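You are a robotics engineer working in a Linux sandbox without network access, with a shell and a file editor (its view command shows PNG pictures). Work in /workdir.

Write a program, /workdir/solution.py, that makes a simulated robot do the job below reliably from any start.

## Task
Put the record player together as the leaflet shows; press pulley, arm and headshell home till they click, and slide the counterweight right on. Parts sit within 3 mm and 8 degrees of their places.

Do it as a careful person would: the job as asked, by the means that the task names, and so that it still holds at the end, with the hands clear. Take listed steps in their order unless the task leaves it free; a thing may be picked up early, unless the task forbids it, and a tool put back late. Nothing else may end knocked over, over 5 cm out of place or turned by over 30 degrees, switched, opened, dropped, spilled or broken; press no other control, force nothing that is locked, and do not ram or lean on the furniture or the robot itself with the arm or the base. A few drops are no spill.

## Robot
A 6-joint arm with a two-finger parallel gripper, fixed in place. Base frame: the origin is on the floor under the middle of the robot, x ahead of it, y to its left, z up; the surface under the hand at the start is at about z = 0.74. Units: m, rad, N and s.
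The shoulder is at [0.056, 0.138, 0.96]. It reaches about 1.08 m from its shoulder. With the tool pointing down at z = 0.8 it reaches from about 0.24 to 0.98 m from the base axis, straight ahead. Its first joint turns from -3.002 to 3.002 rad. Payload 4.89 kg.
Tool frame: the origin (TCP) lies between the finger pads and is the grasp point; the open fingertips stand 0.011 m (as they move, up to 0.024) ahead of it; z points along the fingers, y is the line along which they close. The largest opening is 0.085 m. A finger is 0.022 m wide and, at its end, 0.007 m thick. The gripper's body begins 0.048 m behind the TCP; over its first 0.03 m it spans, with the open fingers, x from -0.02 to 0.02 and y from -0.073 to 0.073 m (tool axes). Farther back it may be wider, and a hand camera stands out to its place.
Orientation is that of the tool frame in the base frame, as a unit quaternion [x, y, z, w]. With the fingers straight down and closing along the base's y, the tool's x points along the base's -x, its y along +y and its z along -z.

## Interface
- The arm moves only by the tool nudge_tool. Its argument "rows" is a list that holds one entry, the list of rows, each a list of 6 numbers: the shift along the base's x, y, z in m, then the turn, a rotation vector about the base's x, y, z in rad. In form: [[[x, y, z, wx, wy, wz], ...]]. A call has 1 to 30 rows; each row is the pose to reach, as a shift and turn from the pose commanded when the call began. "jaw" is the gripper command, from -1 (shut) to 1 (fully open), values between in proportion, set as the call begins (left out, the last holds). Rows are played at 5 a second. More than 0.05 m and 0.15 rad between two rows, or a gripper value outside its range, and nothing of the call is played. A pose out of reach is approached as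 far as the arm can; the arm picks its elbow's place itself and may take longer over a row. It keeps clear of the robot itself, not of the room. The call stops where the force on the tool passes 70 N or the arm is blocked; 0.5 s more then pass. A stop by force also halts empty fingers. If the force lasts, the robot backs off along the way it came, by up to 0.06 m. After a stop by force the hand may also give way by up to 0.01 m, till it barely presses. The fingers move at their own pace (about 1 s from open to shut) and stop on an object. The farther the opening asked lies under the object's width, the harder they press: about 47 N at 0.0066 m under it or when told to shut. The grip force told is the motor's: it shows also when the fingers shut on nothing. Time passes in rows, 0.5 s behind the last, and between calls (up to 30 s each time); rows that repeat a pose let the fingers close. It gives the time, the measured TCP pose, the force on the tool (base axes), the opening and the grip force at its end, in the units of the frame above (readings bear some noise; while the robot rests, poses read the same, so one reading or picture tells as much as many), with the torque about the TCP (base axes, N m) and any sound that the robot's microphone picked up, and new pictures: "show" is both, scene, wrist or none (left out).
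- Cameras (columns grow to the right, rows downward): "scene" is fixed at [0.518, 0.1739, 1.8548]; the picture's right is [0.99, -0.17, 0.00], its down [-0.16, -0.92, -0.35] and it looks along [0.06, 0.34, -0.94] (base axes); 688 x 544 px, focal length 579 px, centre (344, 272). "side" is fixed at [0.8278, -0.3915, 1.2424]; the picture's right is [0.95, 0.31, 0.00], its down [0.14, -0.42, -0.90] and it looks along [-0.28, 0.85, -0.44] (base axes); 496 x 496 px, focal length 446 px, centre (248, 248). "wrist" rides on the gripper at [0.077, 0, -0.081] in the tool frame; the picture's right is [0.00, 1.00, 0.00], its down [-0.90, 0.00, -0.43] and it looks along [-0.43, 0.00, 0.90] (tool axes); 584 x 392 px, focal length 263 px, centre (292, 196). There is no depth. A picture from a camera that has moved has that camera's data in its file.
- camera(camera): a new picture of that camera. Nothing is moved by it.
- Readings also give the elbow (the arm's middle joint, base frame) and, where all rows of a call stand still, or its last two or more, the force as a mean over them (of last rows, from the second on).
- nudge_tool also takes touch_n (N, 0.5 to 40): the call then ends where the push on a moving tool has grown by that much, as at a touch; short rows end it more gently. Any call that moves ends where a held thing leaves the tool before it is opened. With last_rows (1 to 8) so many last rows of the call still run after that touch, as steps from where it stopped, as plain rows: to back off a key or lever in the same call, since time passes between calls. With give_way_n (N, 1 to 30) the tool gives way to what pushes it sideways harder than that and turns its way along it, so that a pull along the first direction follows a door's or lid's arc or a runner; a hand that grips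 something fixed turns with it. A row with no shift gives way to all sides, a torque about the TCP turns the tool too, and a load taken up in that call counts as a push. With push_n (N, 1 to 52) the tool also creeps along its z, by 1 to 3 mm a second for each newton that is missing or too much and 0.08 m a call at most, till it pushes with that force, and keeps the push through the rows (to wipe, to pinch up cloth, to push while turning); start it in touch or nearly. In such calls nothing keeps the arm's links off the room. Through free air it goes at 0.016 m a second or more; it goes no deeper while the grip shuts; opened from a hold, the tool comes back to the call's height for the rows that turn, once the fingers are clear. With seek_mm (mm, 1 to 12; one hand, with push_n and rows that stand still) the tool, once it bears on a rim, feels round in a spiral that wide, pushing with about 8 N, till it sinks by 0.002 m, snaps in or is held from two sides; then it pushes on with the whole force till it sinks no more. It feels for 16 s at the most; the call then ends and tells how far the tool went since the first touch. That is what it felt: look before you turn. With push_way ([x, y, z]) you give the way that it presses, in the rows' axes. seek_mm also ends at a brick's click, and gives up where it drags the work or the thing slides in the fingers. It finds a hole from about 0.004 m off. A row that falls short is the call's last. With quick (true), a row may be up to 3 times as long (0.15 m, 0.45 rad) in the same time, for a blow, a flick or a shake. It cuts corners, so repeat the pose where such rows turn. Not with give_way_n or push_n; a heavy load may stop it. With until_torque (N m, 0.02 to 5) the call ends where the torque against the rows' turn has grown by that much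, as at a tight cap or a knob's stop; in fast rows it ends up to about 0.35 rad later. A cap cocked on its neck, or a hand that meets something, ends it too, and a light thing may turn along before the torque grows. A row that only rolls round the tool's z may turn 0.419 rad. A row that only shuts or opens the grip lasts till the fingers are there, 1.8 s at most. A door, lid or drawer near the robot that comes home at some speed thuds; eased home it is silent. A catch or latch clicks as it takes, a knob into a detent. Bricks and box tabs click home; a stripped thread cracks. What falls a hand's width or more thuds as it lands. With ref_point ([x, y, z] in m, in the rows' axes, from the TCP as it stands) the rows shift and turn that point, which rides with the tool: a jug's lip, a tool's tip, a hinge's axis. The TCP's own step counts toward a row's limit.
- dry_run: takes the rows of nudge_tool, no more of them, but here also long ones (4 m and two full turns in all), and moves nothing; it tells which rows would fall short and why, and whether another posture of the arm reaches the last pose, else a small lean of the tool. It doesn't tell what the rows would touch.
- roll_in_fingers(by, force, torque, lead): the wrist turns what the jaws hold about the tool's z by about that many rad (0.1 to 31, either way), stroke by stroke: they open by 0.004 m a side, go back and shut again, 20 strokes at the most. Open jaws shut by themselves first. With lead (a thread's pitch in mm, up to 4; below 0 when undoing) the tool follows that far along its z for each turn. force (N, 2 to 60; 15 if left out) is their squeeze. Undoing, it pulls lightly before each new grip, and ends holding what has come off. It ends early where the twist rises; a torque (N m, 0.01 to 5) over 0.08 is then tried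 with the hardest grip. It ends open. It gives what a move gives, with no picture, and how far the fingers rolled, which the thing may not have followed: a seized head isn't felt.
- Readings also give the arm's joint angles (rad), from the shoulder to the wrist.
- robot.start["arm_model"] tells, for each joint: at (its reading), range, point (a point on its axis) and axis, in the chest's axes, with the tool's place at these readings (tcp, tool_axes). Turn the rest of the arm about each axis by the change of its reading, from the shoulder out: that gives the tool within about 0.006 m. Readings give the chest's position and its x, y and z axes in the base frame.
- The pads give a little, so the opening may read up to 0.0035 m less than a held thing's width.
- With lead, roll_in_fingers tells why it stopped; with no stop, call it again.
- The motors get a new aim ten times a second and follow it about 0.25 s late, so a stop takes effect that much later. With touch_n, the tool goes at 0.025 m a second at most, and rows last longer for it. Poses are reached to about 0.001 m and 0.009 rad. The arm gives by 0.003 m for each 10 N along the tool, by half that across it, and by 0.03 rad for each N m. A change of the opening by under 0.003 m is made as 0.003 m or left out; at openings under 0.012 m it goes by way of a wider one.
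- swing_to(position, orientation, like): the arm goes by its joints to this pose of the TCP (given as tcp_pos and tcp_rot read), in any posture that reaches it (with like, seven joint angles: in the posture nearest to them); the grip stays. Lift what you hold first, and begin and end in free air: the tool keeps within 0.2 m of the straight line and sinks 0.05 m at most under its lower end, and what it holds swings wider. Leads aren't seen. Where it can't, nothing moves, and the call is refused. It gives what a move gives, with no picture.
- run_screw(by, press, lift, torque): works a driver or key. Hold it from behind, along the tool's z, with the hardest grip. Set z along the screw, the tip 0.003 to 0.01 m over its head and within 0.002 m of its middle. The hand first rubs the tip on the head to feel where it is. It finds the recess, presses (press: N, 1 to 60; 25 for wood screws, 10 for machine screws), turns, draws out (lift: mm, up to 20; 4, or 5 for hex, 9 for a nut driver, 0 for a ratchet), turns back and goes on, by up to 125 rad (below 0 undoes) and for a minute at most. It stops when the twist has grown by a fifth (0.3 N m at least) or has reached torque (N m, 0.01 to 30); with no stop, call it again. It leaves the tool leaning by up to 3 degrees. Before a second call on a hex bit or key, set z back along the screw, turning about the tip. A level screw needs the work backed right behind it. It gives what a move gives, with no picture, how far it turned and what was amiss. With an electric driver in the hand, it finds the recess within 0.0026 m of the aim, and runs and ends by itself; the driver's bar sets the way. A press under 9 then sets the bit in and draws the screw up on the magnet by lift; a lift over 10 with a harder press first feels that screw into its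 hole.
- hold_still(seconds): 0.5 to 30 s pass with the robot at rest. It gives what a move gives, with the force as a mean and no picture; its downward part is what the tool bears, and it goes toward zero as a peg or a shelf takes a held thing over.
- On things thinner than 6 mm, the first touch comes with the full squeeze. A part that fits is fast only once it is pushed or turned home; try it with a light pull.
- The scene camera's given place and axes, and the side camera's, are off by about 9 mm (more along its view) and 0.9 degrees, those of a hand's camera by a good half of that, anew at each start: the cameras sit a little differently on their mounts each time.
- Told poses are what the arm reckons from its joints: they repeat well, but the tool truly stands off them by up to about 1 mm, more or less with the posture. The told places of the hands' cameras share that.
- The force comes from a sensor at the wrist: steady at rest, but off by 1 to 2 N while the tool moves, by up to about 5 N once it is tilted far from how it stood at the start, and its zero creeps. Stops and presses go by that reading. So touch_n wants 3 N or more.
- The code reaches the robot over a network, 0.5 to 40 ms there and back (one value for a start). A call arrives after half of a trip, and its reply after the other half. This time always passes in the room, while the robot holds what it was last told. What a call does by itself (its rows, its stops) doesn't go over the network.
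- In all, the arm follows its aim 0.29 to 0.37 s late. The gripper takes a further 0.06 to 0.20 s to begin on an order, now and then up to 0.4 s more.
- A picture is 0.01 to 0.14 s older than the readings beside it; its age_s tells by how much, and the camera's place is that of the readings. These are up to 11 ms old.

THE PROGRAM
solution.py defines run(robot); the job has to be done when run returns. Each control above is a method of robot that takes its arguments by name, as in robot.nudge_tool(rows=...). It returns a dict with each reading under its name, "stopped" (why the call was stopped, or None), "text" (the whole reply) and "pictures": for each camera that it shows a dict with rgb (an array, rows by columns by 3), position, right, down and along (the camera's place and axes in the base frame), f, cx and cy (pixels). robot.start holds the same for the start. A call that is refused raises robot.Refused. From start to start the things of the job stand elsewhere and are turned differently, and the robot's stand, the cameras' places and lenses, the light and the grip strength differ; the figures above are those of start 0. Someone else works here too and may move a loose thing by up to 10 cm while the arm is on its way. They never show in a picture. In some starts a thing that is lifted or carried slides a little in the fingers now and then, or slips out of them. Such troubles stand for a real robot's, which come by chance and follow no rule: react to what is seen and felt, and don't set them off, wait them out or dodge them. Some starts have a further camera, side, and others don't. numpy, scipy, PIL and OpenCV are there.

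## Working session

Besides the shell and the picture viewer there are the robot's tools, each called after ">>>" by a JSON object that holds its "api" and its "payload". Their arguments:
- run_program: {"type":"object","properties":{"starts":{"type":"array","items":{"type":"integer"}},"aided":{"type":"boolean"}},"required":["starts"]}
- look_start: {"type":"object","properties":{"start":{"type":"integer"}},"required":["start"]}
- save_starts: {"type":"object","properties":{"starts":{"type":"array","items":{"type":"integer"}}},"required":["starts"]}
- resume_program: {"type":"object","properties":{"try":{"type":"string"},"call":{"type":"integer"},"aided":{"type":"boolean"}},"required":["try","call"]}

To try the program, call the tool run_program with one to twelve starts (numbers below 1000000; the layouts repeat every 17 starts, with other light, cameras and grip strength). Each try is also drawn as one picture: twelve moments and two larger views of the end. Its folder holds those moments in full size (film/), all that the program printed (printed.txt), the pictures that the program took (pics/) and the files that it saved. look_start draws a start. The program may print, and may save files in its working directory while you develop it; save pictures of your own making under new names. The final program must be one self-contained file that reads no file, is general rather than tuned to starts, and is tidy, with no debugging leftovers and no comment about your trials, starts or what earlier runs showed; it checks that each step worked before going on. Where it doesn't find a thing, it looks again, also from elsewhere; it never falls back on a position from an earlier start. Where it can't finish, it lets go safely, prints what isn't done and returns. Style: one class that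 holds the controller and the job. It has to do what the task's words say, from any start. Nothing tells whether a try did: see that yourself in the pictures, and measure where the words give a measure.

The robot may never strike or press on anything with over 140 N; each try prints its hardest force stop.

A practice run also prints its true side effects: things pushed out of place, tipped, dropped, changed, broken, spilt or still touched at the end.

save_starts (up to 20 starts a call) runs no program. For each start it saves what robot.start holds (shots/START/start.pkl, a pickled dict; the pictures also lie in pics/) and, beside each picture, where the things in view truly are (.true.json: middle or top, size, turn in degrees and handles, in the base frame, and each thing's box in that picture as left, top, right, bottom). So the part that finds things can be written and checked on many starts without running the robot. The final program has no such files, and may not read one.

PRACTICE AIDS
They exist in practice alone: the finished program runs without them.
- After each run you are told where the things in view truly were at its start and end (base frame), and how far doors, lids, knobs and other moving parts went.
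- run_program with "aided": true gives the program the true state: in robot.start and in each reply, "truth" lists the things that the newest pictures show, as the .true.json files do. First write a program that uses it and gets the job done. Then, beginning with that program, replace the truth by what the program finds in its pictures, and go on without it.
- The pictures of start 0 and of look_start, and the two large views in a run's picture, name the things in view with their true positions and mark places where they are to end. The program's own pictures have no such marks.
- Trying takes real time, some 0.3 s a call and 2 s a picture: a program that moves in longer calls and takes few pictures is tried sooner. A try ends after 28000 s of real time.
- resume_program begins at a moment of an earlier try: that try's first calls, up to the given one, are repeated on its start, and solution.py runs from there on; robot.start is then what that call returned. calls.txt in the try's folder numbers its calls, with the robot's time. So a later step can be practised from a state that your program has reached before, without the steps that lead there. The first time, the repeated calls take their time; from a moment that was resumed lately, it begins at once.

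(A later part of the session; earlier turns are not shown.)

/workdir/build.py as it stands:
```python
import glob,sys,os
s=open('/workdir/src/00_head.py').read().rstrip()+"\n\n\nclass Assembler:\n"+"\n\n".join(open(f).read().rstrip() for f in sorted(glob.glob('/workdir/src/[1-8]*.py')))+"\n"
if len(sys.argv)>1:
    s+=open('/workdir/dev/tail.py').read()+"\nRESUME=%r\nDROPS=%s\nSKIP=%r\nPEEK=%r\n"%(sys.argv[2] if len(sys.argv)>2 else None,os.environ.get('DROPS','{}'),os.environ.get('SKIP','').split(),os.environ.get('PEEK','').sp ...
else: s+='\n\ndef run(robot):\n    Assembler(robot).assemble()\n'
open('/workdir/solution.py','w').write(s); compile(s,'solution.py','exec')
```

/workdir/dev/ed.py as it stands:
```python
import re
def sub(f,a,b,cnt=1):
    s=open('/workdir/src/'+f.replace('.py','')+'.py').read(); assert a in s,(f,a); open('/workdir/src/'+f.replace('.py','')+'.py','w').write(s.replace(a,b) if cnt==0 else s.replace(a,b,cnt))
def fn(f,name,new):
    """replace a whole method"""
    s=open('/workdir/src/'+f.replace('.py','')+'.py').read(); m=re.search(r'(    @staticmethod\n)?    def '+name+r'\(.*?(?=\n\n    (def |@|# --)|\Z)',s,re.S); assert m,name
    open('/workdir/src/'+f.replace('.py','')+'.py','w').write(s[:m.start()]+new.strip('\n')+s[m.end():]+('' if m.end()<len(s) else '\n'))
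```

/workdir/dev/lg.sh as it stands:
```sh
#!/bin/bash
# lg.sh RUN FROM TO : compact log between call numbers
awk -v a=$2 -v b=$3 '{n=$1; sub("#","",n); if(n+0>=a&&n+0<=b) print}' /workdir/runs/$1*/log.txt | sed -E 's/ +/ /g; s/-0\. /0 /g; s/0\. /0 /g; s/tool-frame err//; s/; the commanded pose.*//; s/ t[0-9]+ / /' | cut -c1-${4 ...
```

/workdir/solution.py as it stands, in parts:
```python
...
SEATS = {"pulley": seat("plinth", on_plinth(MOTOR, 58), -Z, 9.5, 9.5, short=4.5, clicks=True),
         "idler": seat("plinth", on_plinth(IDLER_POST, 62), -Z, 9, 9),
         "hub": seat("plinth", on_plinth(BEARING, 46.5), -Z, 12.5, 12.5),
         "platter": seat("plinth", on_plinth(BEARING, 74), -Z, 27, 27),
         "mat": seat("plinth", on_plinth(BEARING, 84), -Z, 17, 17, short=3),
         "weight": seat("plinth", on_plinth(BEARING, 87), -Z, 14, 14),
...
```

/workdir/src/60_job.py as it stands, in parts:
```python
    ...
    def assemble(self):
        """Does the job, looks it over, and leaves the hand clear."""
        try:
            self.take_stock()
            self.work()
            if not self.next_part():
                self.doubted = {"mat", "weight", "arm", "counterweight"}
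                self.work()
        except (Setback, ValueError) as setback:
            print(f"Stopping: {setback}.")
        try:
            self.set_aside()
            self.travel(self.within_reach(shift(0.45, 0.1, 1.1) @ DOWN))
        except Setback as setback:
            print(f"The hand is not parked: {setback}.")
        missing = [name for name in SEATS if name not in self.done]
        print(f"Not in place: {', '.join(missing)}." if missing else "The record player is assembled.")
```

View /workdir/dev/a.png

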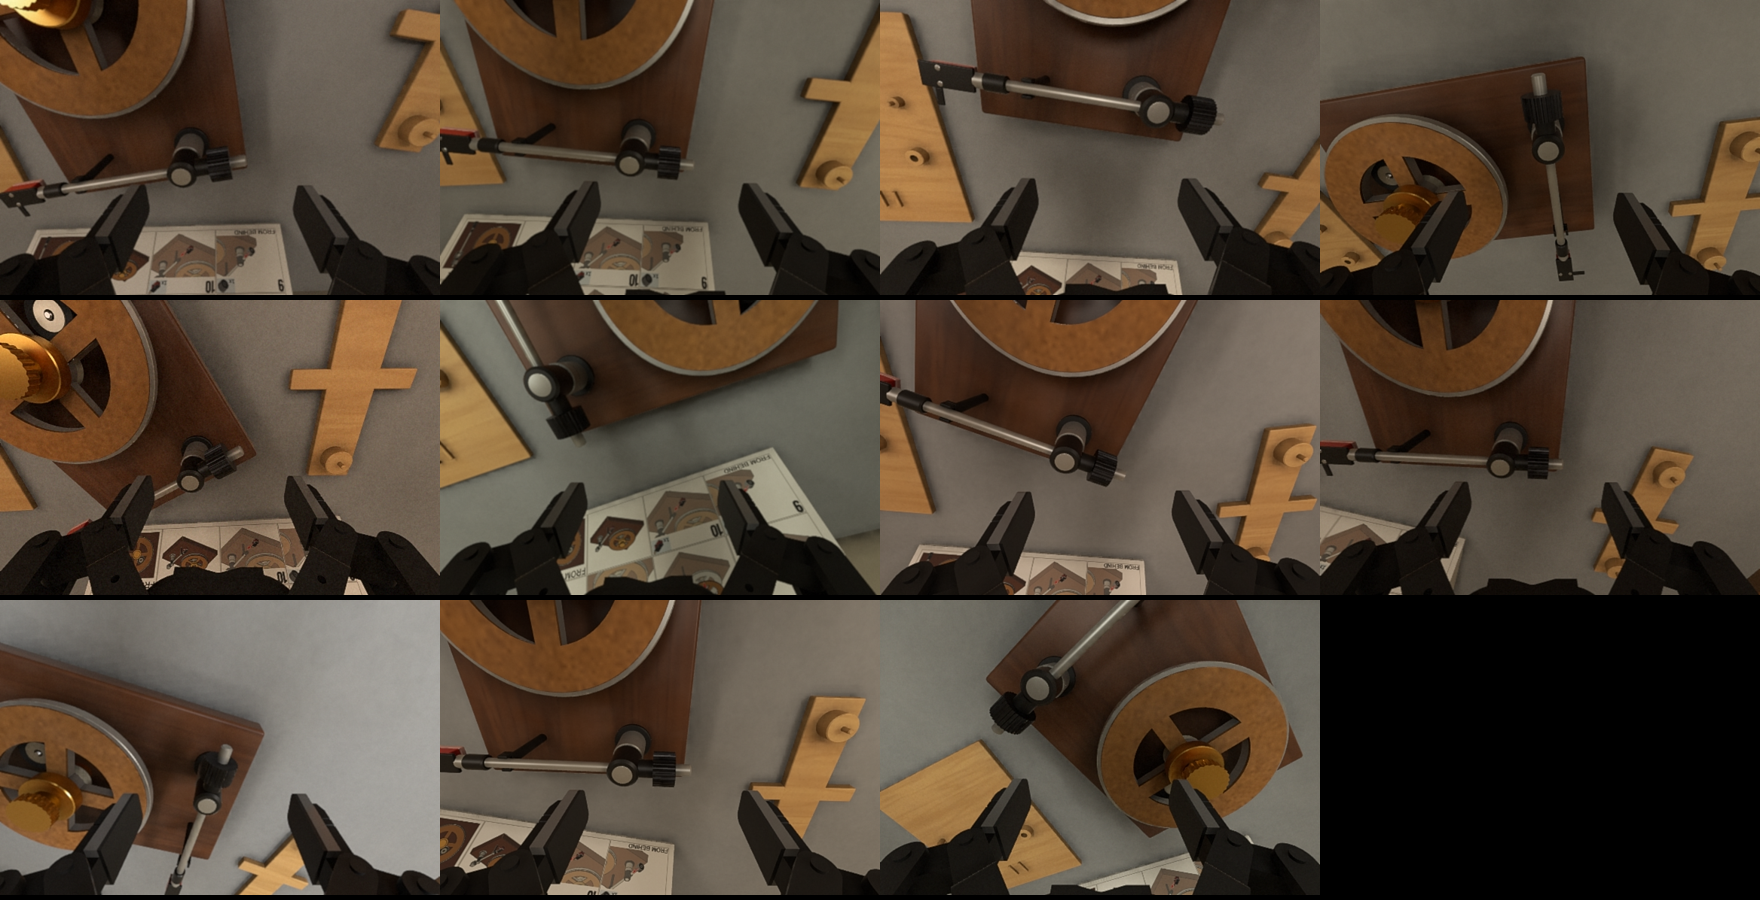

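View /workdir/runs/025_start308/film.png

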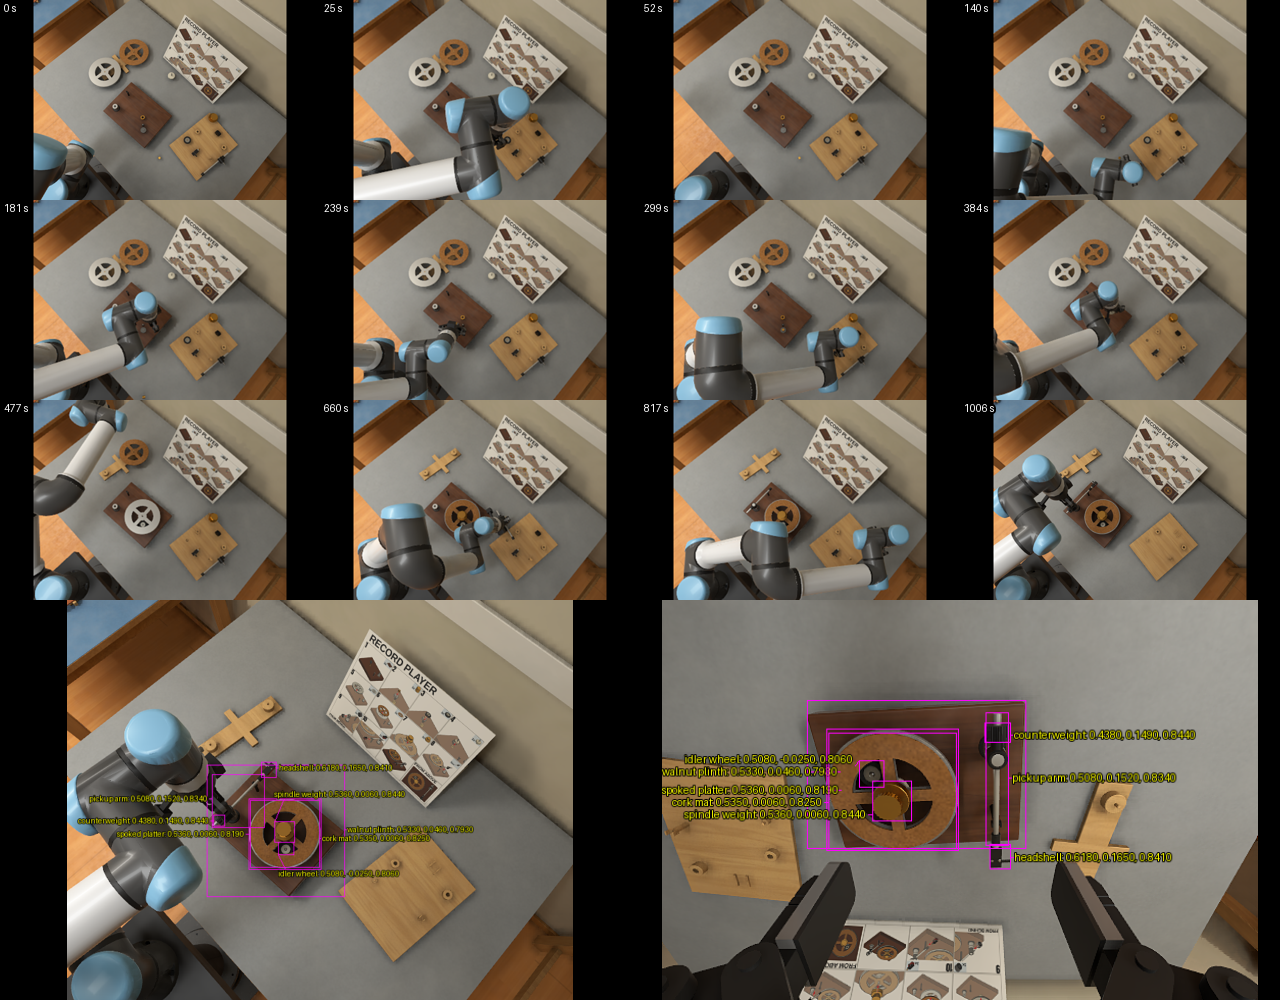

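```bash
cd /workdir; python3 - <<'P'
import sys
sys.path.insert(0,'dev')
from ed import *
sub('60_job','''        print(f"Not in place: {', '.join(missing)}." if missing''','''        for name in self.done:
            if SEATS[name].clicks and name not in self.clicked:
                print(f"The {name} was pressed right down, but no click was heard.")
        print(f"Not in place: {', '.join(missing)}." if missing''')
P
python3 build.py; cp solution.py dev/final_b.py; python3 build.py dev; tail -22 src/60_job.py
```

```text
                self.set_aside()

    def assemble(self):
        """Does the job, looks it over, and leaves the hand clear."""
        try:
            self.take_stock()
            self.work()
            if not self.next_part():
                self.doubted = {"mat", "weight", "arm", "counterweight"}
                self.work()
        except (Setback, ValueError) as setback:
            print(f"Stopping: {setback}.")
        try:
            self.set_aside()
            self.travel(self.within_reach(shift(0.45, 0.1, 1.1) @ DOWN))
        except Setback as setback:
            print(f"The hand is not parked: {setback}.")
        missing = [name for name in SEATS if name not in self.done]
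        for name in self.done:
            if SEATS[name].clicks and name not in self.clicked:
                print(f"The {name} was pressed right down, but no click was heard.")
        print(f"Not in place: {', '.join(missing)}." if missing else "The record player is assembled.")
```

>>> {"api": "run_program", "payload": {"starts": [311,312,313,314,315,316]}}

```text
start 311: the program ran to its end; ended at 907 s after 434 calls; force stops 0; side effects: none; picture: runs/026_start311/film.png
truly, at the start (base frame, m): walnut plinth middle [0.43, 0.436, 0.793], turned -121.0 degrees; spoked platter middle [0.115, 0.648, 0.775], turned -43.0 degrees; cork mat middle [0.263, 0.805, 0.771], turned -43.0 degrees; spindle hub middle [0.723, 0.326, 0.777], turned 138.0 degrees; idler wheel middle [0.623, 0.281, 0.763], turned -55.0 degrees; spindle weight middle [0.688, 0.522, 0.757], turned -87.0 degrees; counterweight middle [0.793, 0.307, 0.766], turned -55.0 degrees; motor pulley middle [0.549, 0.307, 0.747], turned -75.0 degrees; pickup arm middle [0.809, 0.176, 0.754], turned -31.0 degrees; headshell middle [0.668, 0.212, 0.759], turned -55.0 degrees; parts board middle [0.711, 0.25, 0.762], turned -55.0 degrees
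truly, at the end (base frame, m): walnut plinth middle [0.43, 0.436, 0.793], turned -121.0 degrees; spoked platter middle [0.45, 0.469, 0.819], turned -121.0 degrees; cork mat middle [0.45, 0.47, 0.825], turned -121.0 degrees; spindle hub middle [0.45, 0.47, 0.813], turned 151.0 degrees; idler wheel middle [0.49, 0.48, 0.806], turned -62.0 degrees; spindle weight middle [0.45, 0.469, 0.844], turned -78.0 degrees; counterweight middle [0.449, 0.298, 0.844], turned -121.0 degrees; motor pulley middle [0.517, 0.487, 0.805], turned -133.0 degrees; pickup arm middle [0.389, 0.334, 0.834], turned -121.0 degrees; headshell middle [0.291, 0.385, 0.841], turned -121.0 degrees
The record player is assembled.

start 312: the program ran to its end; ended at 2095 s after 963 calls; force stops 5, the hardest at 116 N; side effects: none; picture: runs/026_start312/film.png
truly, at the start (base frame, m): walnut plinth middle [0.512, 0.016, 0.793], turned 174.0 degrees; spoked platter middle [0.516, 0.343, 0.775], turned -84.0 degrees; cork mat middle [0.731, 0.365, 0.771], turned -84.0 degrees; spindle hub middle [0.913, -0.287, 0.767], turned 147.0 degrees; idler wheel middle [0.584, -0.25, 0.763], turned -90.0 degrees; spindle weight middle [0.769, -0.216, 0.767], turned -4.0 degrees; counterweight middle [0.738, -0.326, 0.766], turned -90.0 degrees; motor pulley middle [0.463, -0.139, 0.747], turned 177.0 degrees; pickup arm middle [0.707, -0.434, 0.758], turned -33.0 degrees; headshell middle [0.581, -0.332, 0.759], turned -90.0 degrees; parts board middle [0.638, -0.325, 0.762], turned -90.0 degrees
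truly, at the end (base frame, m): walnut plinth middle [0.512, 0.016, 0.793], turned 174.0 degrees; spoked platter middle [0.551, 0.011, 0.819], turned 174.0 degrees; cork mat middle [0.552, 0.011, 0.825], turned 174.0 degrees; spindle hub middle [0.552, 0.011, 0.813], turned 20.0 degrees; idler wheel middle [0.578, -0.021, 0.806], turned -96.0 degrees; spindle weight middle [0.551, 0.011, 0.844], turned 5.0 degrees; counterweight middle [0.395, -0.061, 0.844], turned 174.0 degrees; motor pulley middle [0.595, -0.042, 0.805], turned -159.0 degrees; pickup arm middle [0.403, 0.009, 0.834], turned 174.0 degrees; headshell middle [0.408, 0.12, 0.841], turned 174.0 degrees
Setback: the fingers did not close on the hub as they should.
Setback: the hub is not to be seen.
Setback: the hub does not go in.
Setback: the hub does not go in.
Setback: a move was stopped: stopped in row 9: the force on the tool passed its limit at 108 N (the readings are from after the stop); the commanded pose is now the measured one.
Setback: a move was stopped: stopped in row 1: the force on the tool passed its limit at 107 N (the readings are from after the stop); the commanded pose is now the measured one.
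Setback: the hub does not go in.
The record player is assembled.

start 313: the program ran to its end; ended at 1049 s after 497 calls; force stops 0; side effects: none; picture: runs/026_start313/film.png
truly, at the start (base frame, m): walnut plinth middle [0.504, 0.317, 0.793], turned -134.0 degrees; spoked platter middle [0.242, 0.49, 0.775], turned -50.0 degrees; cork mat middle [0.408, 0.628, 0.771], turned -50.0 degrees; spindle hub middle [0.822, 0.188, 0.777], turned -10.0 degrees; idler wheel middle [0.732, 0.105, 0.763], turned -57.0 degrees; spindle weight middle [0.789, 0.353, 0.757], turned -7.0 degrees; counterweight middle [0.903, 0.126, 0.766], turned -57.0 degrees; motor pulley middle [0.725, 0.218, 0.747], turned 50.0 degrees; pickup arm middle [0.875, 0.031, 0.759], turned -62.0 degrees; headshell middle [0.775, 0.036, 0.759], turned -57.0 degrees; peg stand middle [0.325, 0.559, 0.76], turned -50.0 degrees
truly, at the end (base frame, m): walnut plinth middle [0.504, 0.317, 0.793], turned -134.0 degrees; spoked platter middle [0.532, 0.345, 0.819], turned -135.0 degrees; cork mat middle [0.532, 0.345, 0.825], turned -134.0 degrees; spindle hub middle [0.532, 0.345, 0.813], turned 4.0 degrees; idler wheel middle [0.573, 0.346, 0.806], turned -60.0 degrees; spindle weight middle [0.532, 0.345, 0.844], turned 8.0 degrees; counterweight middle [0.491, 0.178, 0.844], turned 47.0 degrees; pickup arm middle [0.441, 0.227, 0.834], turned -134.0 degrees; headshell middle [0.357, 0.299, 0.841], turned -134.0 degrees
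Setback: the platter slipped out of the fingers.
Setback: the counterweight slipped out of the fingers.
The record player is assembled.

start 314: the program ran to its end; ended at 847 s after 416 calls; force stops 0; side effects: none; picture: runs/026_start314/film.png
truly, at the start (base frame, m): walnut plinth middle [0.514, 0.564, 0.793], turned -55.0 degrees; spoked platter middle [0.256, 0.729, 0.775], turned -39.0 degrees; cork mat middle [0.392, 0.896, 0.771], turned -39.0 degrees; spindle hub middle [0.638, 0.351, 0.777], turned -6.0 degrees; idler wheel middle [0.687, 0.408, 0.763], turned -46.0 degrees; spindle weight middle [0.815, 0.56, 0.767], turned -63.0 degrees; counterweight middle [0.85, 0.462, 0.766], turned -46.0 degrees; motor pulley middle [0.586, 0.26, 0.747], turned -29.0 degrees; pickup arm middle [0.897, 0.31, 0.754], turned 33.0 degrees; headshell middle [0.742, 0.348, 0.759], turned -46.0 degrees
truly, at the end (base frame, m): walnut plinth middle [0.514, 0.564, 0.793], turned -55.0 degrees; spoked platter middle [0.492, 0.596, 0.819], turned -55.0 degrees; cork mat middle [0.492, 0.597, 0.825], turned -55.0 degrees; spindle hub middle [0.492, 0.597, 0.813], turned 44.0 degrees; idler wheel middle [0.499, 0.637, 0.806], turned 5.0 degrees; spindle weight middle [0.492, 0.597, 0.844], turned -43.0 degrees; counterweight middle [0.649, 0.526, 0.844], turned -55.0 degrees; motor pulley middle [0.503, 0.665, 0.805], turned 20.0 degrees; pickup arm middle [0.591, 0.486, 0.834], turned -55.0 degrees; headshell middle [0.505, 0.417, 0.841], turned -55.0 degrees
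Setback: the fingers met something on their way to the arm.
Setback: the arm slipped out of the fingers.
The record player is assembled.

start 315: the program ran to its end; ended at 792 s after 398 calls; force stops 0; side effects: none; picture: runs/026_start315/film.png
truly, at the start (base frame, m): walnut plinth middle [0.524, 0.473, 0.793], turned -48.0 degrees; spoked platter middle [0.219, 0.653, 0.775], turned -39.0 degrees; cork mat middle [0.353, 0.822, 0.771], turned -39.0 degrees; spindle hub middle [0.819, 0.495, 0.767], turned -2.0 degrees; idler wheel middle [0.674, 0.302, 0.763], turned -44.0 degrees; spindle weight middle [0.787, 0.415, 0.767], turned -44.0 degrees; counterweight middle [0.835, 0.362, 0.766], turned -44.0 degrees; motor pulley middle [0.488, 0.177, 0.747], turned -25.0 degrees; pickup arm middle [0.864, 0.219, 0.758], turned -56.0 degrees; headshell middle [0.732, 0.244, 0.759], turned -44.0 degrees; parts board middle [0.766, 0.29, 0.762], turned -44.0 degrees
truly, at the end (base frame, m): walnut plinth middle [0.524, 0.473, 0.793], turned -48.0 degrees; spoked platter middle [0.498, 0.502, 0.819], turned -48.0 degrees; cork mat middle [0.498, 0.502, 0.825], turned -138.0 degrees; spindle hub middle [0.498, 0.502, 0.813], turned 39.0 degrees; idler wheel middle [0.5, 0.544, 0.806], turned 26.0 degrees; spindle weight middle [0.498, 0.502, 0.844], turned -20.0 degrees; counterweight middle [0.662, 0.451, 0.844], turned -49.0 degrees; motor pulley middle [0.501, 0.571, 0.805], turned 5.0 degrees; pickup arm middle [0.61, 0.404, 0.834], turned -49.0 degrees; headshell middle [0.531, 0.326, 0.841], turned -49.0 degrees
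Setback: the pulley slipped out of the fingers.
The record player is assembled.

start 316: the program ran to its end; ended at 796 s after 400 calls; force stops 0; side effects: none; picture: runs/026_start316/film.png
truly, at the start (base frame, m): walnut plinth middle [0.463, 0.424, 0.793], turned -132.0 degrees; spoked platter middle [0.218, 0.606, 0.775], turned -29.0 degrees; cork mat middle [0.321, 0.796, 0.771], turned -29.0 degrees; spindle hub middle [0.641, 0.058, 0.777], turned -169.0 degrees; idler wheel middle [0.595, 0.184, 0.763], turned -35.0 degrees; spindle weight middle [0.729, 0.492, 0.757], turned 57.0 degrees; counterweight middle [0.746, 0.268, 0.766], turned -35.0 degrees; motor pulley middle [0.512, 0.158, 0.747], turned 55.0 degrees; pickup arm middle [0.774, 0.232, 0.76], turned 55.0 degrees; headshell middle [0.661, 0.136, 0.759], turned -35.0 degrees; peg stand middle [0.269, 0.701, 0.76], turned -29.0 degrees
truly, at the end (base frame, m): walnut plinth middle [0.463, 0.424, 0.793], turned -132.0 degrees; spoked platter middle [0.489, 0.454, 0.819], turned -132.0 degrees; cork mat middle [0.489, 0.454, 0.825], turned -132.0 degrees; spindle hub middle [0.489, 0.454, 0.813], turned -136.0 degrees; idler wheel middle [0.531, 0.456, 0.806], turned -42.0 degrees; spindle weight middle [0.489, 0.454, 0.844], turned 60.0 degrees; counterweight middle [0.455, 0.285, 0.844], turned -133.0 degrees; motor pulley middle [0.559, 0.457, 0.805], turned -166.0 degrees; pickup arm middle [0.404, 0.332, 0.834], turned -132.0 degrees; headshell middle [0.318, 0.402, 0.841], turned -132.0 degrees; parts board middle [0.688, 0.186, 0.762], turned -35.0 degrees
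The record player is assembled.
```

```bash
cd /workdir; grep -n "hub" runs/026_start312/log.txt | head -3 | cut -c1-100; dev/lg.sh 026_start312 120 700 210 | head -150
```

```text
31:#126 t298 inspect hub 1.02 [ 913.2 -286.7  766.3] up [0.0, -0.0, 1.0] 
32:#126 t298 plan hub grip [ 0.  0. 35.] b13 cost 0.2 slants 0 0 w42 o58 r58 seat 1 11s
34:#137 t330 pick hub l 0.54 w 0.0
#121 inspect idler 0.92 [578. -20.9 806.2] up [-0.0, 0.0, 1.0] misfit [0.4 0.3 0 ]
#121 base plinth 0.68 [0 0 0.1 0 0 0 ] then misfit [0.3 0.3 0 ]
#126 inspect hub 1.02 [ 913.2 -286.7 766.3] up [0.0, -0.0, 1.0] 
#126 plan hub grip [ 0 0 35.] b13 cost 0.2 slants 0 0 w42 o58 r58 seat 1 11s
#134 creep short -0.3 [-0.3 0 0.6]
#137 pick hub l 0.54 w 0.0
#137 SETBACK the fingers did not close on the hub as they should
#145 inspect hub 0.12 [ 893.5 -299.1 760.2] up [-0.88, -0.01, -0.48] 
#159 inspect hub 0.48 [ 894.9 -353.6 758.8] up [-0.82, -0.03, -0.57] 
#165 inspect hub 0.30 [1044.9 -6.1 733.9] up [-0.66, 0.18, -0.73] 
#172 inspect hub 0.19 [ 745.7 -599.9 752.4] up [-0.85, 0.07, -0.52] 
#178 inspect hub 0.35 [1058. -100 774.] up [-0.76, -0.05, -0.65] 
#204 survey 0
#211 inspect hub 0.33 [1021.8 71.6 782.4] up [-0.65, -0.32, -0.69] 
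#217 inspect hub 0.49 [ 893.8 -353.8 760.5] up [-0.83, 0.01, -0.56] 
#223 inspect hub 0.32 [1057. -209.1 768.4] up [-0.84, -0.04, -0.55] 
#229 inspect hub 0.35 [1130.8 208.3 732. ] up [-0.68, -0.16, 0.71] 
#235 inspect hub 0.44 [ 942.3 -229.3 806.5] up [-0.9, 0.42, -0.1] 
#241 inspect hub 0.29 [1063.2 -180.3 754.2] up [-0.87, -0.0, -0.49] 
#265 survey 1
#272 inspect hub 0.49 [ 894.5 -354.1 759. ] up [-0.84, -0.05, -0.54] 
#278 inspect hub 0.32 [1031.8 -136.7 761. ] up [-0.88, -0.12, -0.46] 
#284 inspect hub 0.33 [1077.5 -75.3 758. ] up [-0.46, -0.5, -0.74] 
#290 inspect hub 0.30 [1052.4 -180.7 754.3] up [-0.81, 0.07, -0.58] 
#296 inspect hub 0.32 [1064.3 152.2 753.2] up [-0.82, 0.03, -0.56] 
#302 inspect hub 0.40 [931.7 -82.4 831.7] up [0.7, -0.55, 0.46] 
#308 inspect hub 0.32 [1074. -39.1 760.9] up [-0.75, 0.08, 0.66] 
#314 inspect hub 0.30 [1057.8 -198.4 771.6] up [-0.62, 0.03, 0.78] 
#314 SETBACK the hub is not to be seen
#322 inspect hub 0.14 [ 891. -303.7 755.3] up [-0.9, 0.01, -0.44] 
#336 inspect hub 0.66 [ 893.2 -356.4 761.2] up [-0.98, -0.21, -0.0] 
#336 plan hub grip [-18. 0 28.] b8 cost 2.6 slants 33 60 w42 o58 r58 seat 1 10s
#344 creep short -0.4 [0.5 0.8 0 ]
#346 pick hub l 0.67 w 42.0
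#353 inhand 0.67 [-0.2 -0.1 0 -0.1 -0.9 -0.2] 
#353 base plinth 0.63 [ 0.1 0.2 0.4 0 0 -0.1] 
#355 creep short 14.8 [ 0.3 -4.1 -0.9]
 #356 {'push_n': 7} n4 p[549.5 26.6 827.5] F[ 0.5 -3.1 5. ] w42.0 
 #357 {'push_n': 10, 'seek_mm': 3} n3 p[548.9 28.5 827.1] F[ 0.8 -6.8 4.9] w42.0 the tool went since the first touch: [-0.0005, 0.0022, -0.0003]
#365 inhand 0.70 [-0.6 0.3 0.1 0 -0.4 0.1] 
#365 base plinth 0.63 [0 0.2 0.1 0 0 0 ] 
#367 creep short 14.1 [ 0.6 -4.3 -0.7]
 #368 {'push_n': 7} n4 p[550.1 26.9 827.2] F[-1.1 -4.5 7.9] w42.0 
 #369 {'push_n': 10, 'seek_mm': 3} n3 p[548.1 29. 827. ] F[ 0.4 -5.4 -1.2] w42.0 the tool went since the first touch: [-0.002, 0.0022, -0.0002] | stopped in row 3: it sank and bears again, or is held from two s
 #370 {'seconds': 1.0} n0 p[548. 28.9 827. ] F[ 0.3 -5.1 -1.4] w42.0 
#377 inhand 0.69 [ 0.1 -0.1 0 0 -0.2 0.2] 
#377 base plinth 0.62 [-0.1 0 0.1 0 0 0 ] 
#379 creep short 14.0 [ 0.5 -4.6 -0.6]
 #380 {'push_n': 7} n4 p[549.7 27.3 827.1] F[-1.1 -4.7 7.6] w42.0 
 #381 {'push_n': 10, 'seek_mm': 3} n3 p[548. 29.6 827.1] F[ 0.8 -5. -0.9] w42.0 the tool went since the first touch: [-0.0016, 0.0022, 0.0] | stopped in row 3: it sank and bears again, or is held from two sides
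 #382 {'seconds': 1.0} n0 p[548. 29.4 827.1] F[ 0.8 -4.6 -1.2] w42.0 
#382 ROCK 3.5
 #383 {'push_n': 8, 'ref_point': [0.0038812583788604416, -0.0176556903651472, -0.02736379060144911]} n12 p[548. 31.2 825.9] F[ 0.2 -4.4 7.1] w42.0 
#383 ROCK -7.0
 #384 {'push_n': 8, 'ref_point': [0.0038812583788604416, -0.019455690365147195, -0.026163790601449133]} n12 p[548.5 27.5 827.8] F[ 0.5 -6.4 6.7] w42.0 
#390 inhand 0.31 [ 0.5 0.3 0.2 0 0.2 0 ] 
#391 creep short 4.6 [0.1 0.2 0.3]
#393 SETBACK the hub does not go in
#394 DOUBT {'plinth'}
#400 inspect plinth 0.85 [511.8 15.1 799.3] up [0.0, 0.0, 1.0] 
#408 inspect hub 0.66 [ 893.3 -357.4 761.2] up [0.97, -0.26, 0.0] 
#408 plan hub grip [12. 0 31.] b10 cost 2.5 slants 46 44 w42 o58 r58 seat 1 11s
#416 creep short -0.1 [ 0.8 0.8 -0.4]
#418 pick hub l 0.61 w 42.0
#425 inhand 0.44 [ 0.7 -0.4 0.2 0.2 0.1 -0.3] 
#425 base plinth 0.59 [ 0.2 0.5 0.3 0 0 -0.2] 
#427 creep short 14.5 [ 0.7 -2.9 -0.1]
 #428 {'push_n': 7} n4 p[550.5 24.2 828.7] F[-1. -3.4 7.4] w42.0 
 #429 {'push_n': 10, 'seek_mm': 3} n3 p[549.3 27.4 828.4] F[ 0.1 -3.8 -0.2] w42.0 the tool went since the first touch: [-0.0012, 0.0034, -0.0001] | stopped in row 3: it sank and bears again, or is held from two
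 #430 {'seconds': 1.0} n0 p[549.4 27.4 828.4] F[ 0 -4. -0.6] w42.0 
#437 inhand 0.44 [-0.2 -0.1 0.2 0.1 -0.1 -0.1] 
#437 base plinth 0.61 [0 0.2 0 0 0 0 ] 
#439 creep short 14.5 [ 0.4 -3.5 -0.3]
 #440 {'push_n': 7} n4 p[549.9 24. 828.8] F[-1.2 -4. 7.2] w42.0 
 #441 {'push_n': 10, 'seek_mm': 3} n3 p[550.8 27.9 828.7] F[-0.1 -3.6 -0.3] w42.0 the tool went since the first touch: [0.0008, 0.0038, -0.0002] | stopped in row 3: it sank and bears again, or is held from two 
 #442 {'seconds': 1.0} n0 p[550.7 27.8 828.7] F[ 0 -3.6 -1.3] w42.0 
#449 inhand 0.45 [-0.4 0 0.4 0 -0.8 -0.1] 
#449 base plinth 0.59 [0 0.1 0 0 0 0.1] 
#451 creep short 14.3 [ 0.3 -3.3 0.4]
 #452 {'push_n': 7} n4 p[550.3 24.7 828.8] F[-0.5 -4.1 5.5] w42.0 
 #453 {'push_n': 10, 'seek_mm': 3} n3 p[547. 24.6 829.1] F[ 0.3 -3.4 -0.9] w42.0 the tool went since the first touch: [-0.0033, -0.0002, 0.0] | stopped in row 3: it sank and bears again, or is held from two sid
 #454 {'seconds': 1.0} n0 p[547. 24.5 829.1] F[ 0.3 -3.2 -1. ] w42.0 
#459 inhand 0.36 [-0.7 0.1 0 0 -1. 0 ] 
#460 creep short 5.0 [0.8 0.5 0.2]
#462 SETBACK the hub does not go in
#463 DOUBT {'plinth'}
#469 inspect plinth 0.84 [511.8 15.2 799.5] up [0.0, 0.0, 1.0] 
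#477 inspect hub 0.63 [ 893.3 -357. 761.2] up [-0.97, 0.25, 0.0] 
#477 plan hub grip [15. 0 32.] b9 cost 2.6 slants 46 44 w42 o58 r58 seat 1 12s
#485 creep short 0.3 [ 0.7 0.3 -0.2]
#487 pick hub l 0.61 w 42.0
#494 inhand 0.33 [ 0.4 0.6 0 0.1 0.3 -0.2] 
#494 base plinth 0.63 [ 0.4 0.5 -0.1 0 0 0 ] 
 #495 {} n9 p[539.4 15.1 844.1] F[-0.6 -1.7 0.5] w42.0 stopped in row 9: the force on the tool passed its limit at 108 N (the readings are from after the stop)
 #496 {'seconds': 1.0} n0 p[539.6 15.1 843.6] F[-0.3 -2.2 -1.6] w42.0 
#500 inhand 0.37 [ 3.7 0.5 -0.8 0 5. 0.1] 
#501 creep short 7.3 [0.3 0.6 0 ]
#503 SETBACK a move was stopped: stopped in row 9: the force on the tool passed its limit at 108 N (the readings are from after the stop)
#512 inspect hub 0.65 [ 891.2 -360.7 761.2] up [-0.97, 0.26, 0.0] 
#512 plan hub grip [15. 0 32.] b9 cost 2.6 slants 46 44 w42 o58 r58 seat 1 11s
#520 creep short 0.2 [ 0.7 0.5 -0.2]
#522 pick hub l 0.64 w 42.0
#529 inhand 0.26 [ 0.2 0 0.2 -0.2 -0.6 0.4] 
#529 base plinth 0.61 [-0.2 0 0 0 0 0 ] 
 #531 {'touch_n': 6} n17 p[536. 16.7 847.1] F[-7.3 -1.4 0.1] w41.6 stopped in row 1: the force on the tool passed its limit at 116 N (the readings are from after the stop)
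#531 creep short 30.5 [-7.3 -1.4 0.1]
 #532 {} n2 p[539.9 16.3 843.8] F[ 1.8 -2.5 9.9] w41.6 stopped in row 1: the force on the tool passed its limit at 107 N (the readings are from after the stop)
 #533 {'seconds': 1.0} n0 p[538.6 16.9 841.8] F[-1.9 -1.9 -1.4] w41.6 
 #534 {} n1 p[539.2 15.7 848.3] F[ 4.5 -5.3 14.2] w41.6 stopped in row 1: the force on the tool passed its limit at 74 N (the readings are from after the stop)
 #535 {'seconds': 1.0} n0 p[537.3 16.7 837.5] F[ 1.1 -3.4 -5.3] w41.6 stopped: the force on the tool passed its limit at 85 N (the readings are from after the stop)
#538 inhand 0.32 [-1.4 0.2 0.6 0 -7. 0 ] 
 #539 {'touch_n': 4} n17 p[ 884.2 -367.5 773.2] F[ 1.2 0.8 -0.5] w41.6 out of reach, approached as far as the arm can: row 13 (row 13: joint 3 at its end (1 is at the shoulder); short by 0.003 m and 0.017 rad)
#539 creep short 8.0 [ 1.2 0.8 -0.5]
#541 SETBACK a move was stopped: stopped in row 1: the force on the tool passed its limit at 107 N (the readings are from after the stop)
#550 inspect hub 0.67 [ 896. -361. 761.2] up [-0.96, 0.26, 0.0] 
#550 plan hub grip [-18. 0 28.] b8 cost 2.6 slants 33 60 w42 o58 r58 seat 1 11s
#558 creep short 0.7 [ 0.3 0.6 -0.2]
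#560 pick hub l 0.62 w 42.0
#567 inhand 0.58 [-0.8 -0.1 0 0 -0.4 0.1] 
#567 base plinth 0.61 [-0.2 -0.4 -0.1 0 0 0.2] 
#569 creep short 14.0 [2.4 0.6 0.8]
 #570 {'push_n': 7} n4 p[561.7 -1.2 827.6] F[1.9 1.2 6.8] w42.0 
 #571 {'push_n': 10, 'seek_mm': 3} n3 p[563.1 0.7 827.7] F[1.4 0.5 0.6] w42.0 the tool went since the first touch: [0.0015, 0.002, 0.0] | stopped in row 3: it sank and bears again, or is held from two sides
 #572 {'seconds': 1.0} n0 p[563.1 0.7 827.7] F[1.8 0.6 0.5] w42.0 
#572 ROCK 3.5
 #573 {'push_n': 8, 'ref_point': [-0.011422513337874918, 0.010438074389400937, -0.028096950740440718]} n12 p[564.7 -1.2 826.6] F[ 0.5 -1.4 6.7] w42.0 
#573 ROCK -7.0
 #574 {'push_n': 8, 'ref_point': [-0.013022513337874853, 0.012338074389400936, -0.02699695074044073]} n12 p[562.5 1.9 828.4] F[2.1 1.9 6.9] w42.0 
#574 ROCK 3.5
 #575 {'push_n': 8, 'ref_point': [-0.010822513337874873, 0.009238074389400936, -0.028796950740440752]} n12 p[563.7 0.3 827.8] F[ 0.8 -1.2 6.4] w42.0 
#583 inhand 0.58 [ 0 -0.3 -0.1 0 -0.1 0.1] 
#583 base plinth 0.62 [-0.1 0 0 0 0 0.1] 
#585 creep short 14.0 [2.1 1. 0.2]
 #586 {'push_n': 7} n4 p[562. -0.8 827.5] F[1.6 1.2 6.9] w41.6 
 #587 {'push_n': 10, 'seek_mm': 3} n3 p[561.3 -2.9 827.6] F[2.6 1.5 0.8] w41.6 the tool went since the first touch: [-0.0005, -0.002, -0.0001] | stopped in row 3: it sank and bears again, or is held from two si
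 #588 {'seconds': 1.0} n0 p[561.3 -2.9 827.6] F[2.1 1.7 0.3] w41.6 
#595 inhand 0.57 [-0.1 -0.1 0.1 0 -0.2 0.1] 
#595 base plinth 0.61 [0 0.1 -0.1 0 0 0 ] 
#597 creep short 14.2 [2.3 1.1 0.8]
 #598 {'push_n': 7} n4 p[561.7 -0.7 827.8] F[2.1 1.2 7.4] w41.6 
 #599 {'push_n': 10, 'seek_mm': 3} n3 p[562.7 -3.1 827.2] F[2.3 2.3 1. ] w41.6 the tool went since the first touch: [0.0011, -0.0026, -0.0002] | stopped in row 3: it sank and bears again, or is held from two si
 #600 {'seconds': 1.0} n0 p[562.8 -3. 827.2] F[1.8 1.6 0.8] w41.6 
#600 ROCK 3.5
 #601 {'push_n': 8, 'ref_point': [-0.011223334989595823, 0.014292302845977684, -0.027672093404298326]} n12 p[564.5 -4.1 826.4] F[1.6 1. 7. ] w41.6 
#608 inhand 0.30 [ 0.6 0.7 0 0 -0.5 0 ] 
#609 creep short 4.8 [1. 0.1 0.4]
#611 SETBACK the hub does not go in
#612 DOUBT {'plinth'}
#618 inspect plinth 0.85 [511.7 15.3 799.5] up [0.0, 0.0, 1.0] 
#626 inspect hub 0.60 [ 895.7 -361.9 761.2] up [0.96, -0.26, 0.0] 
```

View /workdir/runs/026_start312/film.png

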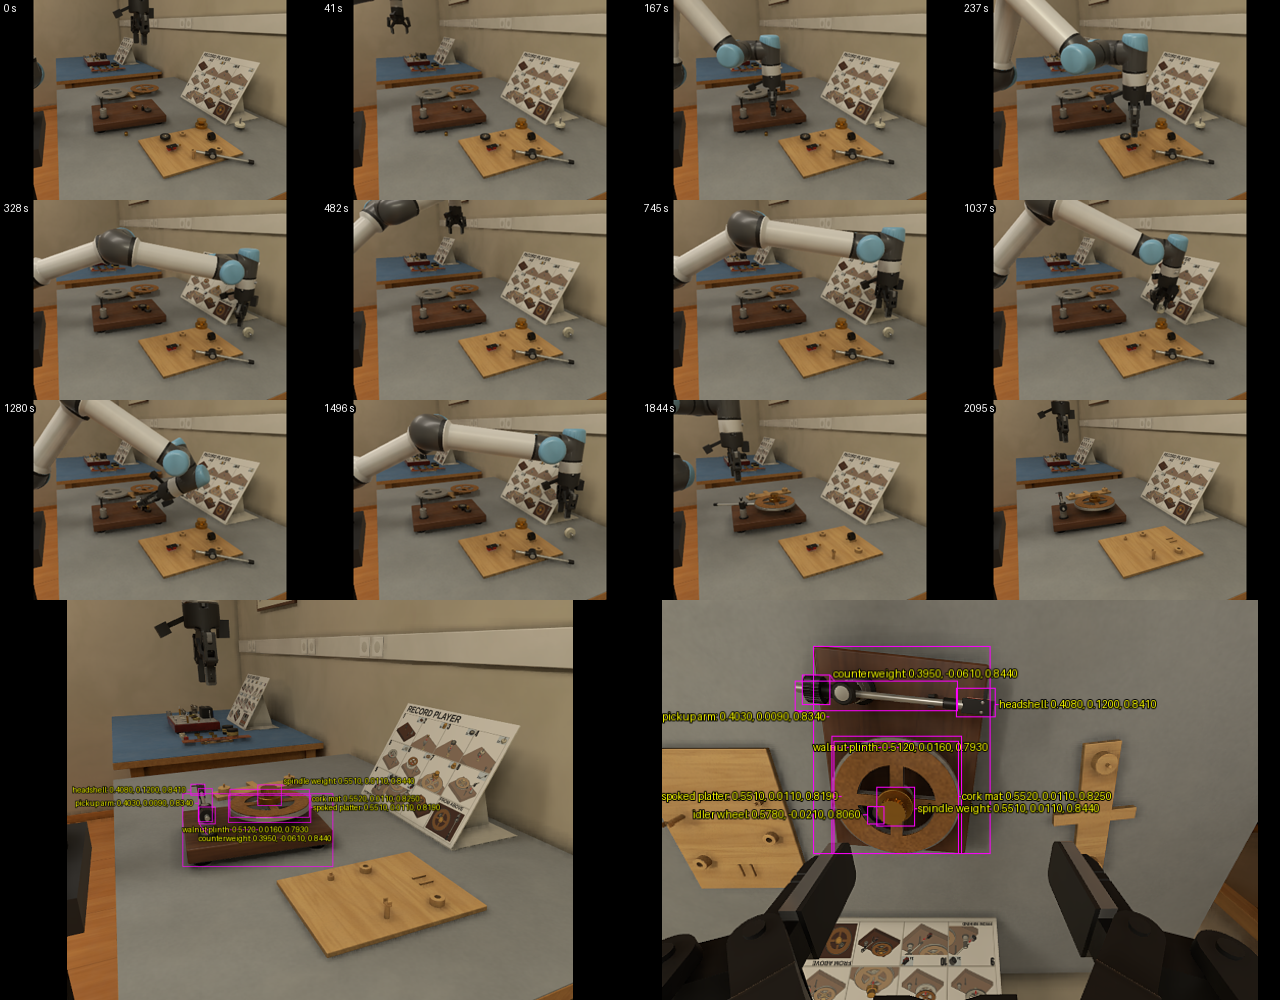

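```bash
cd /workdir/dev; export OMP_NUM_THREADS=1 OPENBLAS_NUM_THREADS=1; ./lg.sh 026_start312 620 690 190 | head -24; cat dv.py; ls ../runs/026_start312 | grep -E "hub" | tr '\n' ' '; python3 dv.py 026_start312 260 'd_137_*' 'd_159_*' 'd_336_*' 'd_477_*' 'd_353_hand*' 'd_425_hand*' 'd_494_hand*' 'd_529_hand*' 'd_567_hand*'
```

```text
#626 inspect hub 0.60 [ 895.7 -361.9 761.2] up [0.96, -0.26, 0.0] 
#640 inspect hub 0.49 [ 897.1 -359.7 759.5] up [-0.85, -0.03, -0.53] 
#646 inspect hub 0.30 [1042.9 34.4 764.2] up [-0.85, -0.09, -0.52] 
#652 inspect hub 0.71 [ 897.8 -352.2 761.2] up [-0.89, 0.45, 0.0] 
#652 plan hub grip [15. 0 29.] b6 cost 3.2 slants 33 60 w42 o58 r58 seat 1 11s
#659 creep short -0.3 [ 0.5 -2.7 -0.3]
#660 creep short 0.7 [-0.1 -2.4 0.3]
#663 pick hub l 0.66 w 41.6
#671 inhand 0.54 [ 0.9 -0.3 0.4 -0.1 1.5 0.2] 
#671 base plinth 0.55 [ 0.3 0.5 0 0 0 -0.1] 
#673 creep short 3.3 [ 1.4 -4.4 0 ]
#681 inspect hub 1.04 [551.9 11.2 811.9] up [-0.0, 0.0, 1.0] misfit [-1.5 0.3 0 ]
#681 base plinth 0.66 [-0.4 0 -0.2 0 0 0.1] then misfit [-1.3 0.6 0 ]
#686 inspect platter 1.16 [515.6 342.6 774.6] up [-0.0, -0.0, 1.0] 
#686 plan platter grip [ 0 0 19.] b13 cost 0.3 slants 0 0 w48 o64 r64 seat 1 3s
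from lib import *
def ld(f):
    D=pickle.load(open(f,'rb')); v.mount=D['mount']; v.grey=D['grey']; v.poses=D['poses']; v.table=D['table']; v.shoulder=np.array([.06,0,.96]); v.hands={}; v.grip_lists={}
    D['views']=[SimpleNamespace(**{**w,'image':np.float32(w['image'])}) for w in D['views']]; return D
if __name__=='__main__':
    run=glob.glob('/workdir/runs/'+sys.argv[1]+'*')[0]; size=int(sys.argv[2]); ims=[];lab=[]
    for pat in sys.argv[3:]:
      for f in sorted(glob.glob(run+'/d_'+pat+'*.pk')):
        D=ld(f)
        for w in D['views']:
            w.image[~w.free]=w.image[~w.free]*[.8,.8,1]+[0,0,18]
            if D['items']: n,P=D['items'][0]; ims.append(crop(w,apply(P,v.models[n].middle),v.models[n].size*.55+.012,size,D['items']))
            else: ims.append(cv2.resize(gam(w.image),(size,size*392//584),interpolation=cv2.INTER_AREA))
            lab.append(f.split('/')[-1][2:-3][:16])
    mont(ims,'/workdir/dev/a.png',min(len(ims),1500//size),1,lab)
d_126_insp_hub.pk d_137_pick_hub.pk d_145_insp_hub.pk d_159_insp_hub.pk d_165_insp_hub.pk d_172_insp_hub.pk d_178_insp_hub.pk d_211_insp_hub.pk d_217_insp_hub.pk d_223_insp_hub.pk d_229_insp_hub.pk d_235_insp_hub.pk d_241_insp_hub.pk d_272_insp_hub.pk d_278_insp_hub.pk d_284_insp_hub.pk d_290_insp_hub.pk d_296_insp_hub.pk d_302_insp_hub.pk d_308_insp_hub.pk d_314_insp_hub.pk d_322_insp_hub.pk d_336_insp_hub.pk d_346_pick_hub.pk d_353_hand_hub.pk d_365_hand_hub.pk d_377_hand_hub.pk d_390_hand_hub.pk d_408_insp_hub.pk d_418_pick_hub.pk d_425_hand_hub.pk d_437_hand_hub.pk d_449_hand_hub.pk d_459_hand_hub.pk d_477_insp_hub.pk d_487_pick_hub.pk d_494_hand_hub.pk d_500_hand_hub.pk d_512_insp_hub.pk d_522_pick_hub.pk d_529_hand_hub.pk d_538_hand_hub.pk d_550_insp_hub.pk d_560_pick_hub.pk d_567_hand_hub.pk d_583_hand_hub.pk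 d_595_hand_hub.pk d_608_hand_hub.pk d_626_insp_hub.pk d_640_insp_hub.pk d_646_insp_hub.pk d_652_insp_hub.pk d_663_pick_hub.pk d_671_hand_hub.pk d_681_insp_hub.pk state_121_hub.pk state_138_hub.pk state_315_hub.pk state_400_hub.pk state_469_hub.pk state_504_hub.pk state_542_hub.pk state_618_hub.pk state_675_hub.pk Traceback (most recent call last):
  File "/workdir/dev/dv.py", line 15, in <module>
    mont(ims,'/workdir/dev/a.png',min(len(ims),1500//size),1,lab)
    ~~~~^^^^^^^^^^^^^^^^^^^^^^^^^^^^^^^^^^^^^^^^^^^^^^^^^^^^^^^^^
  File "/workdir/dev/mont.py", line 5, in mont
    h=max(i.shape[0] for i in ims);w=max(i.shape[1] for i in ims)
ValueError: max() iterable argument is empty
```

View /workdir/dev/a.png

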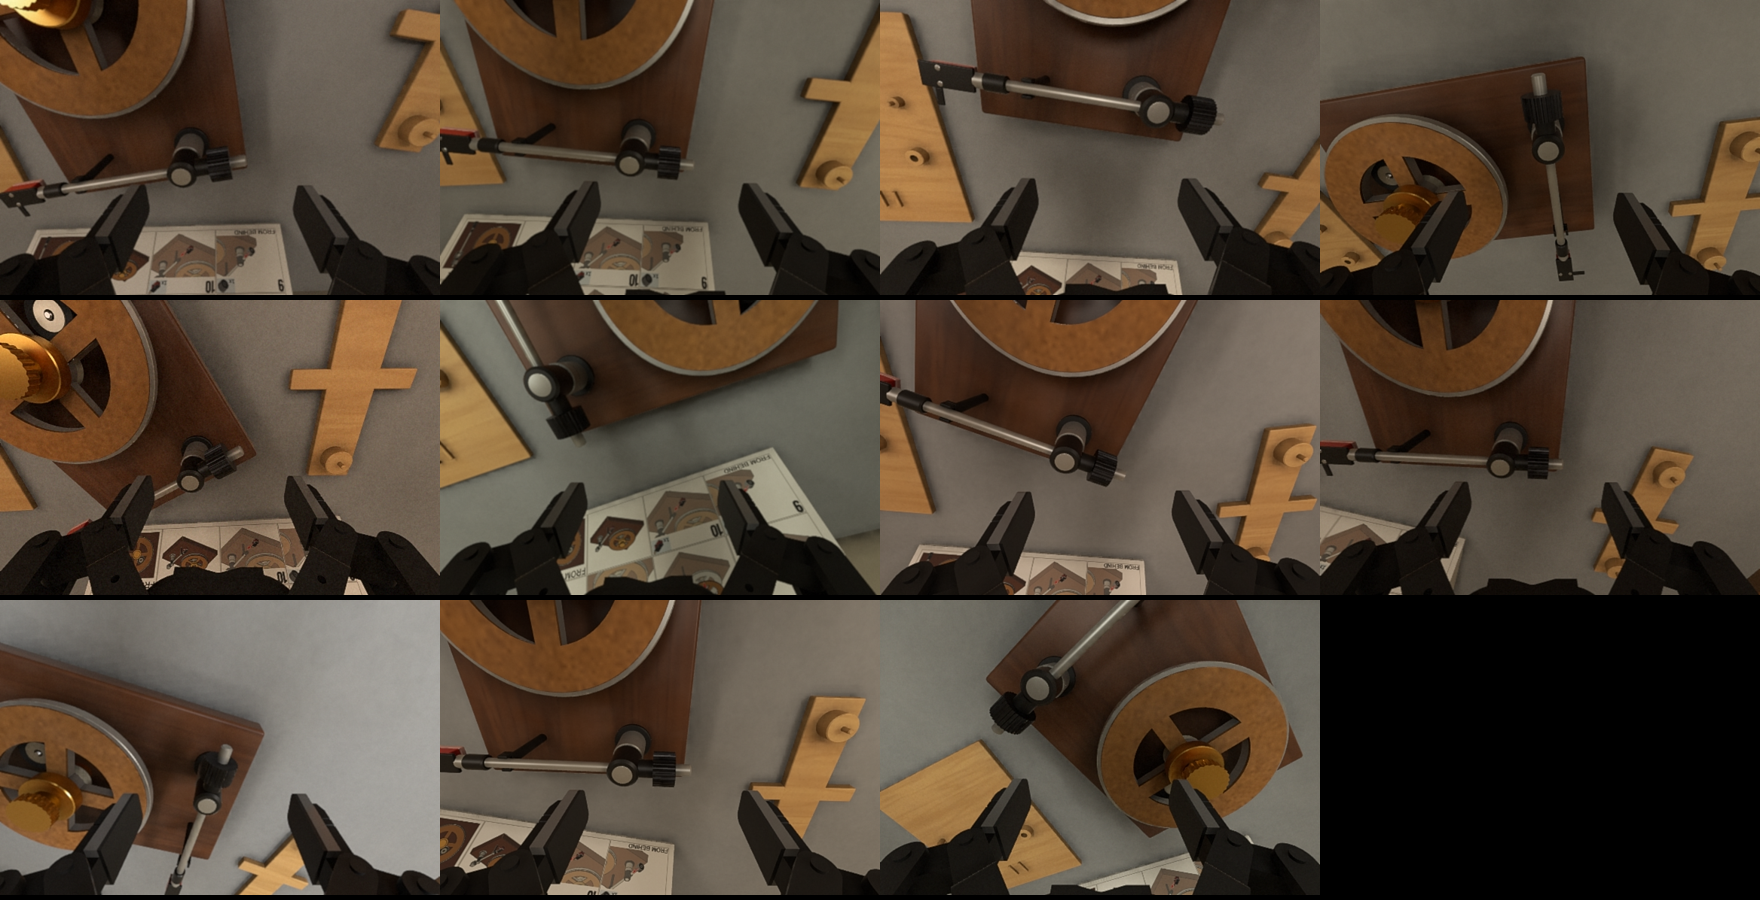

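```bash
cd /workdir/dev; export OMP_NUM_THREADS=1 OPENBLAS_NUM_THREADS=1; python3 dv.py 026_start312 250 137_ 336_ 408_ 477_ 652_ 353_hand 425_hand 494_hand 529_hand
```

```text
(no output)
```

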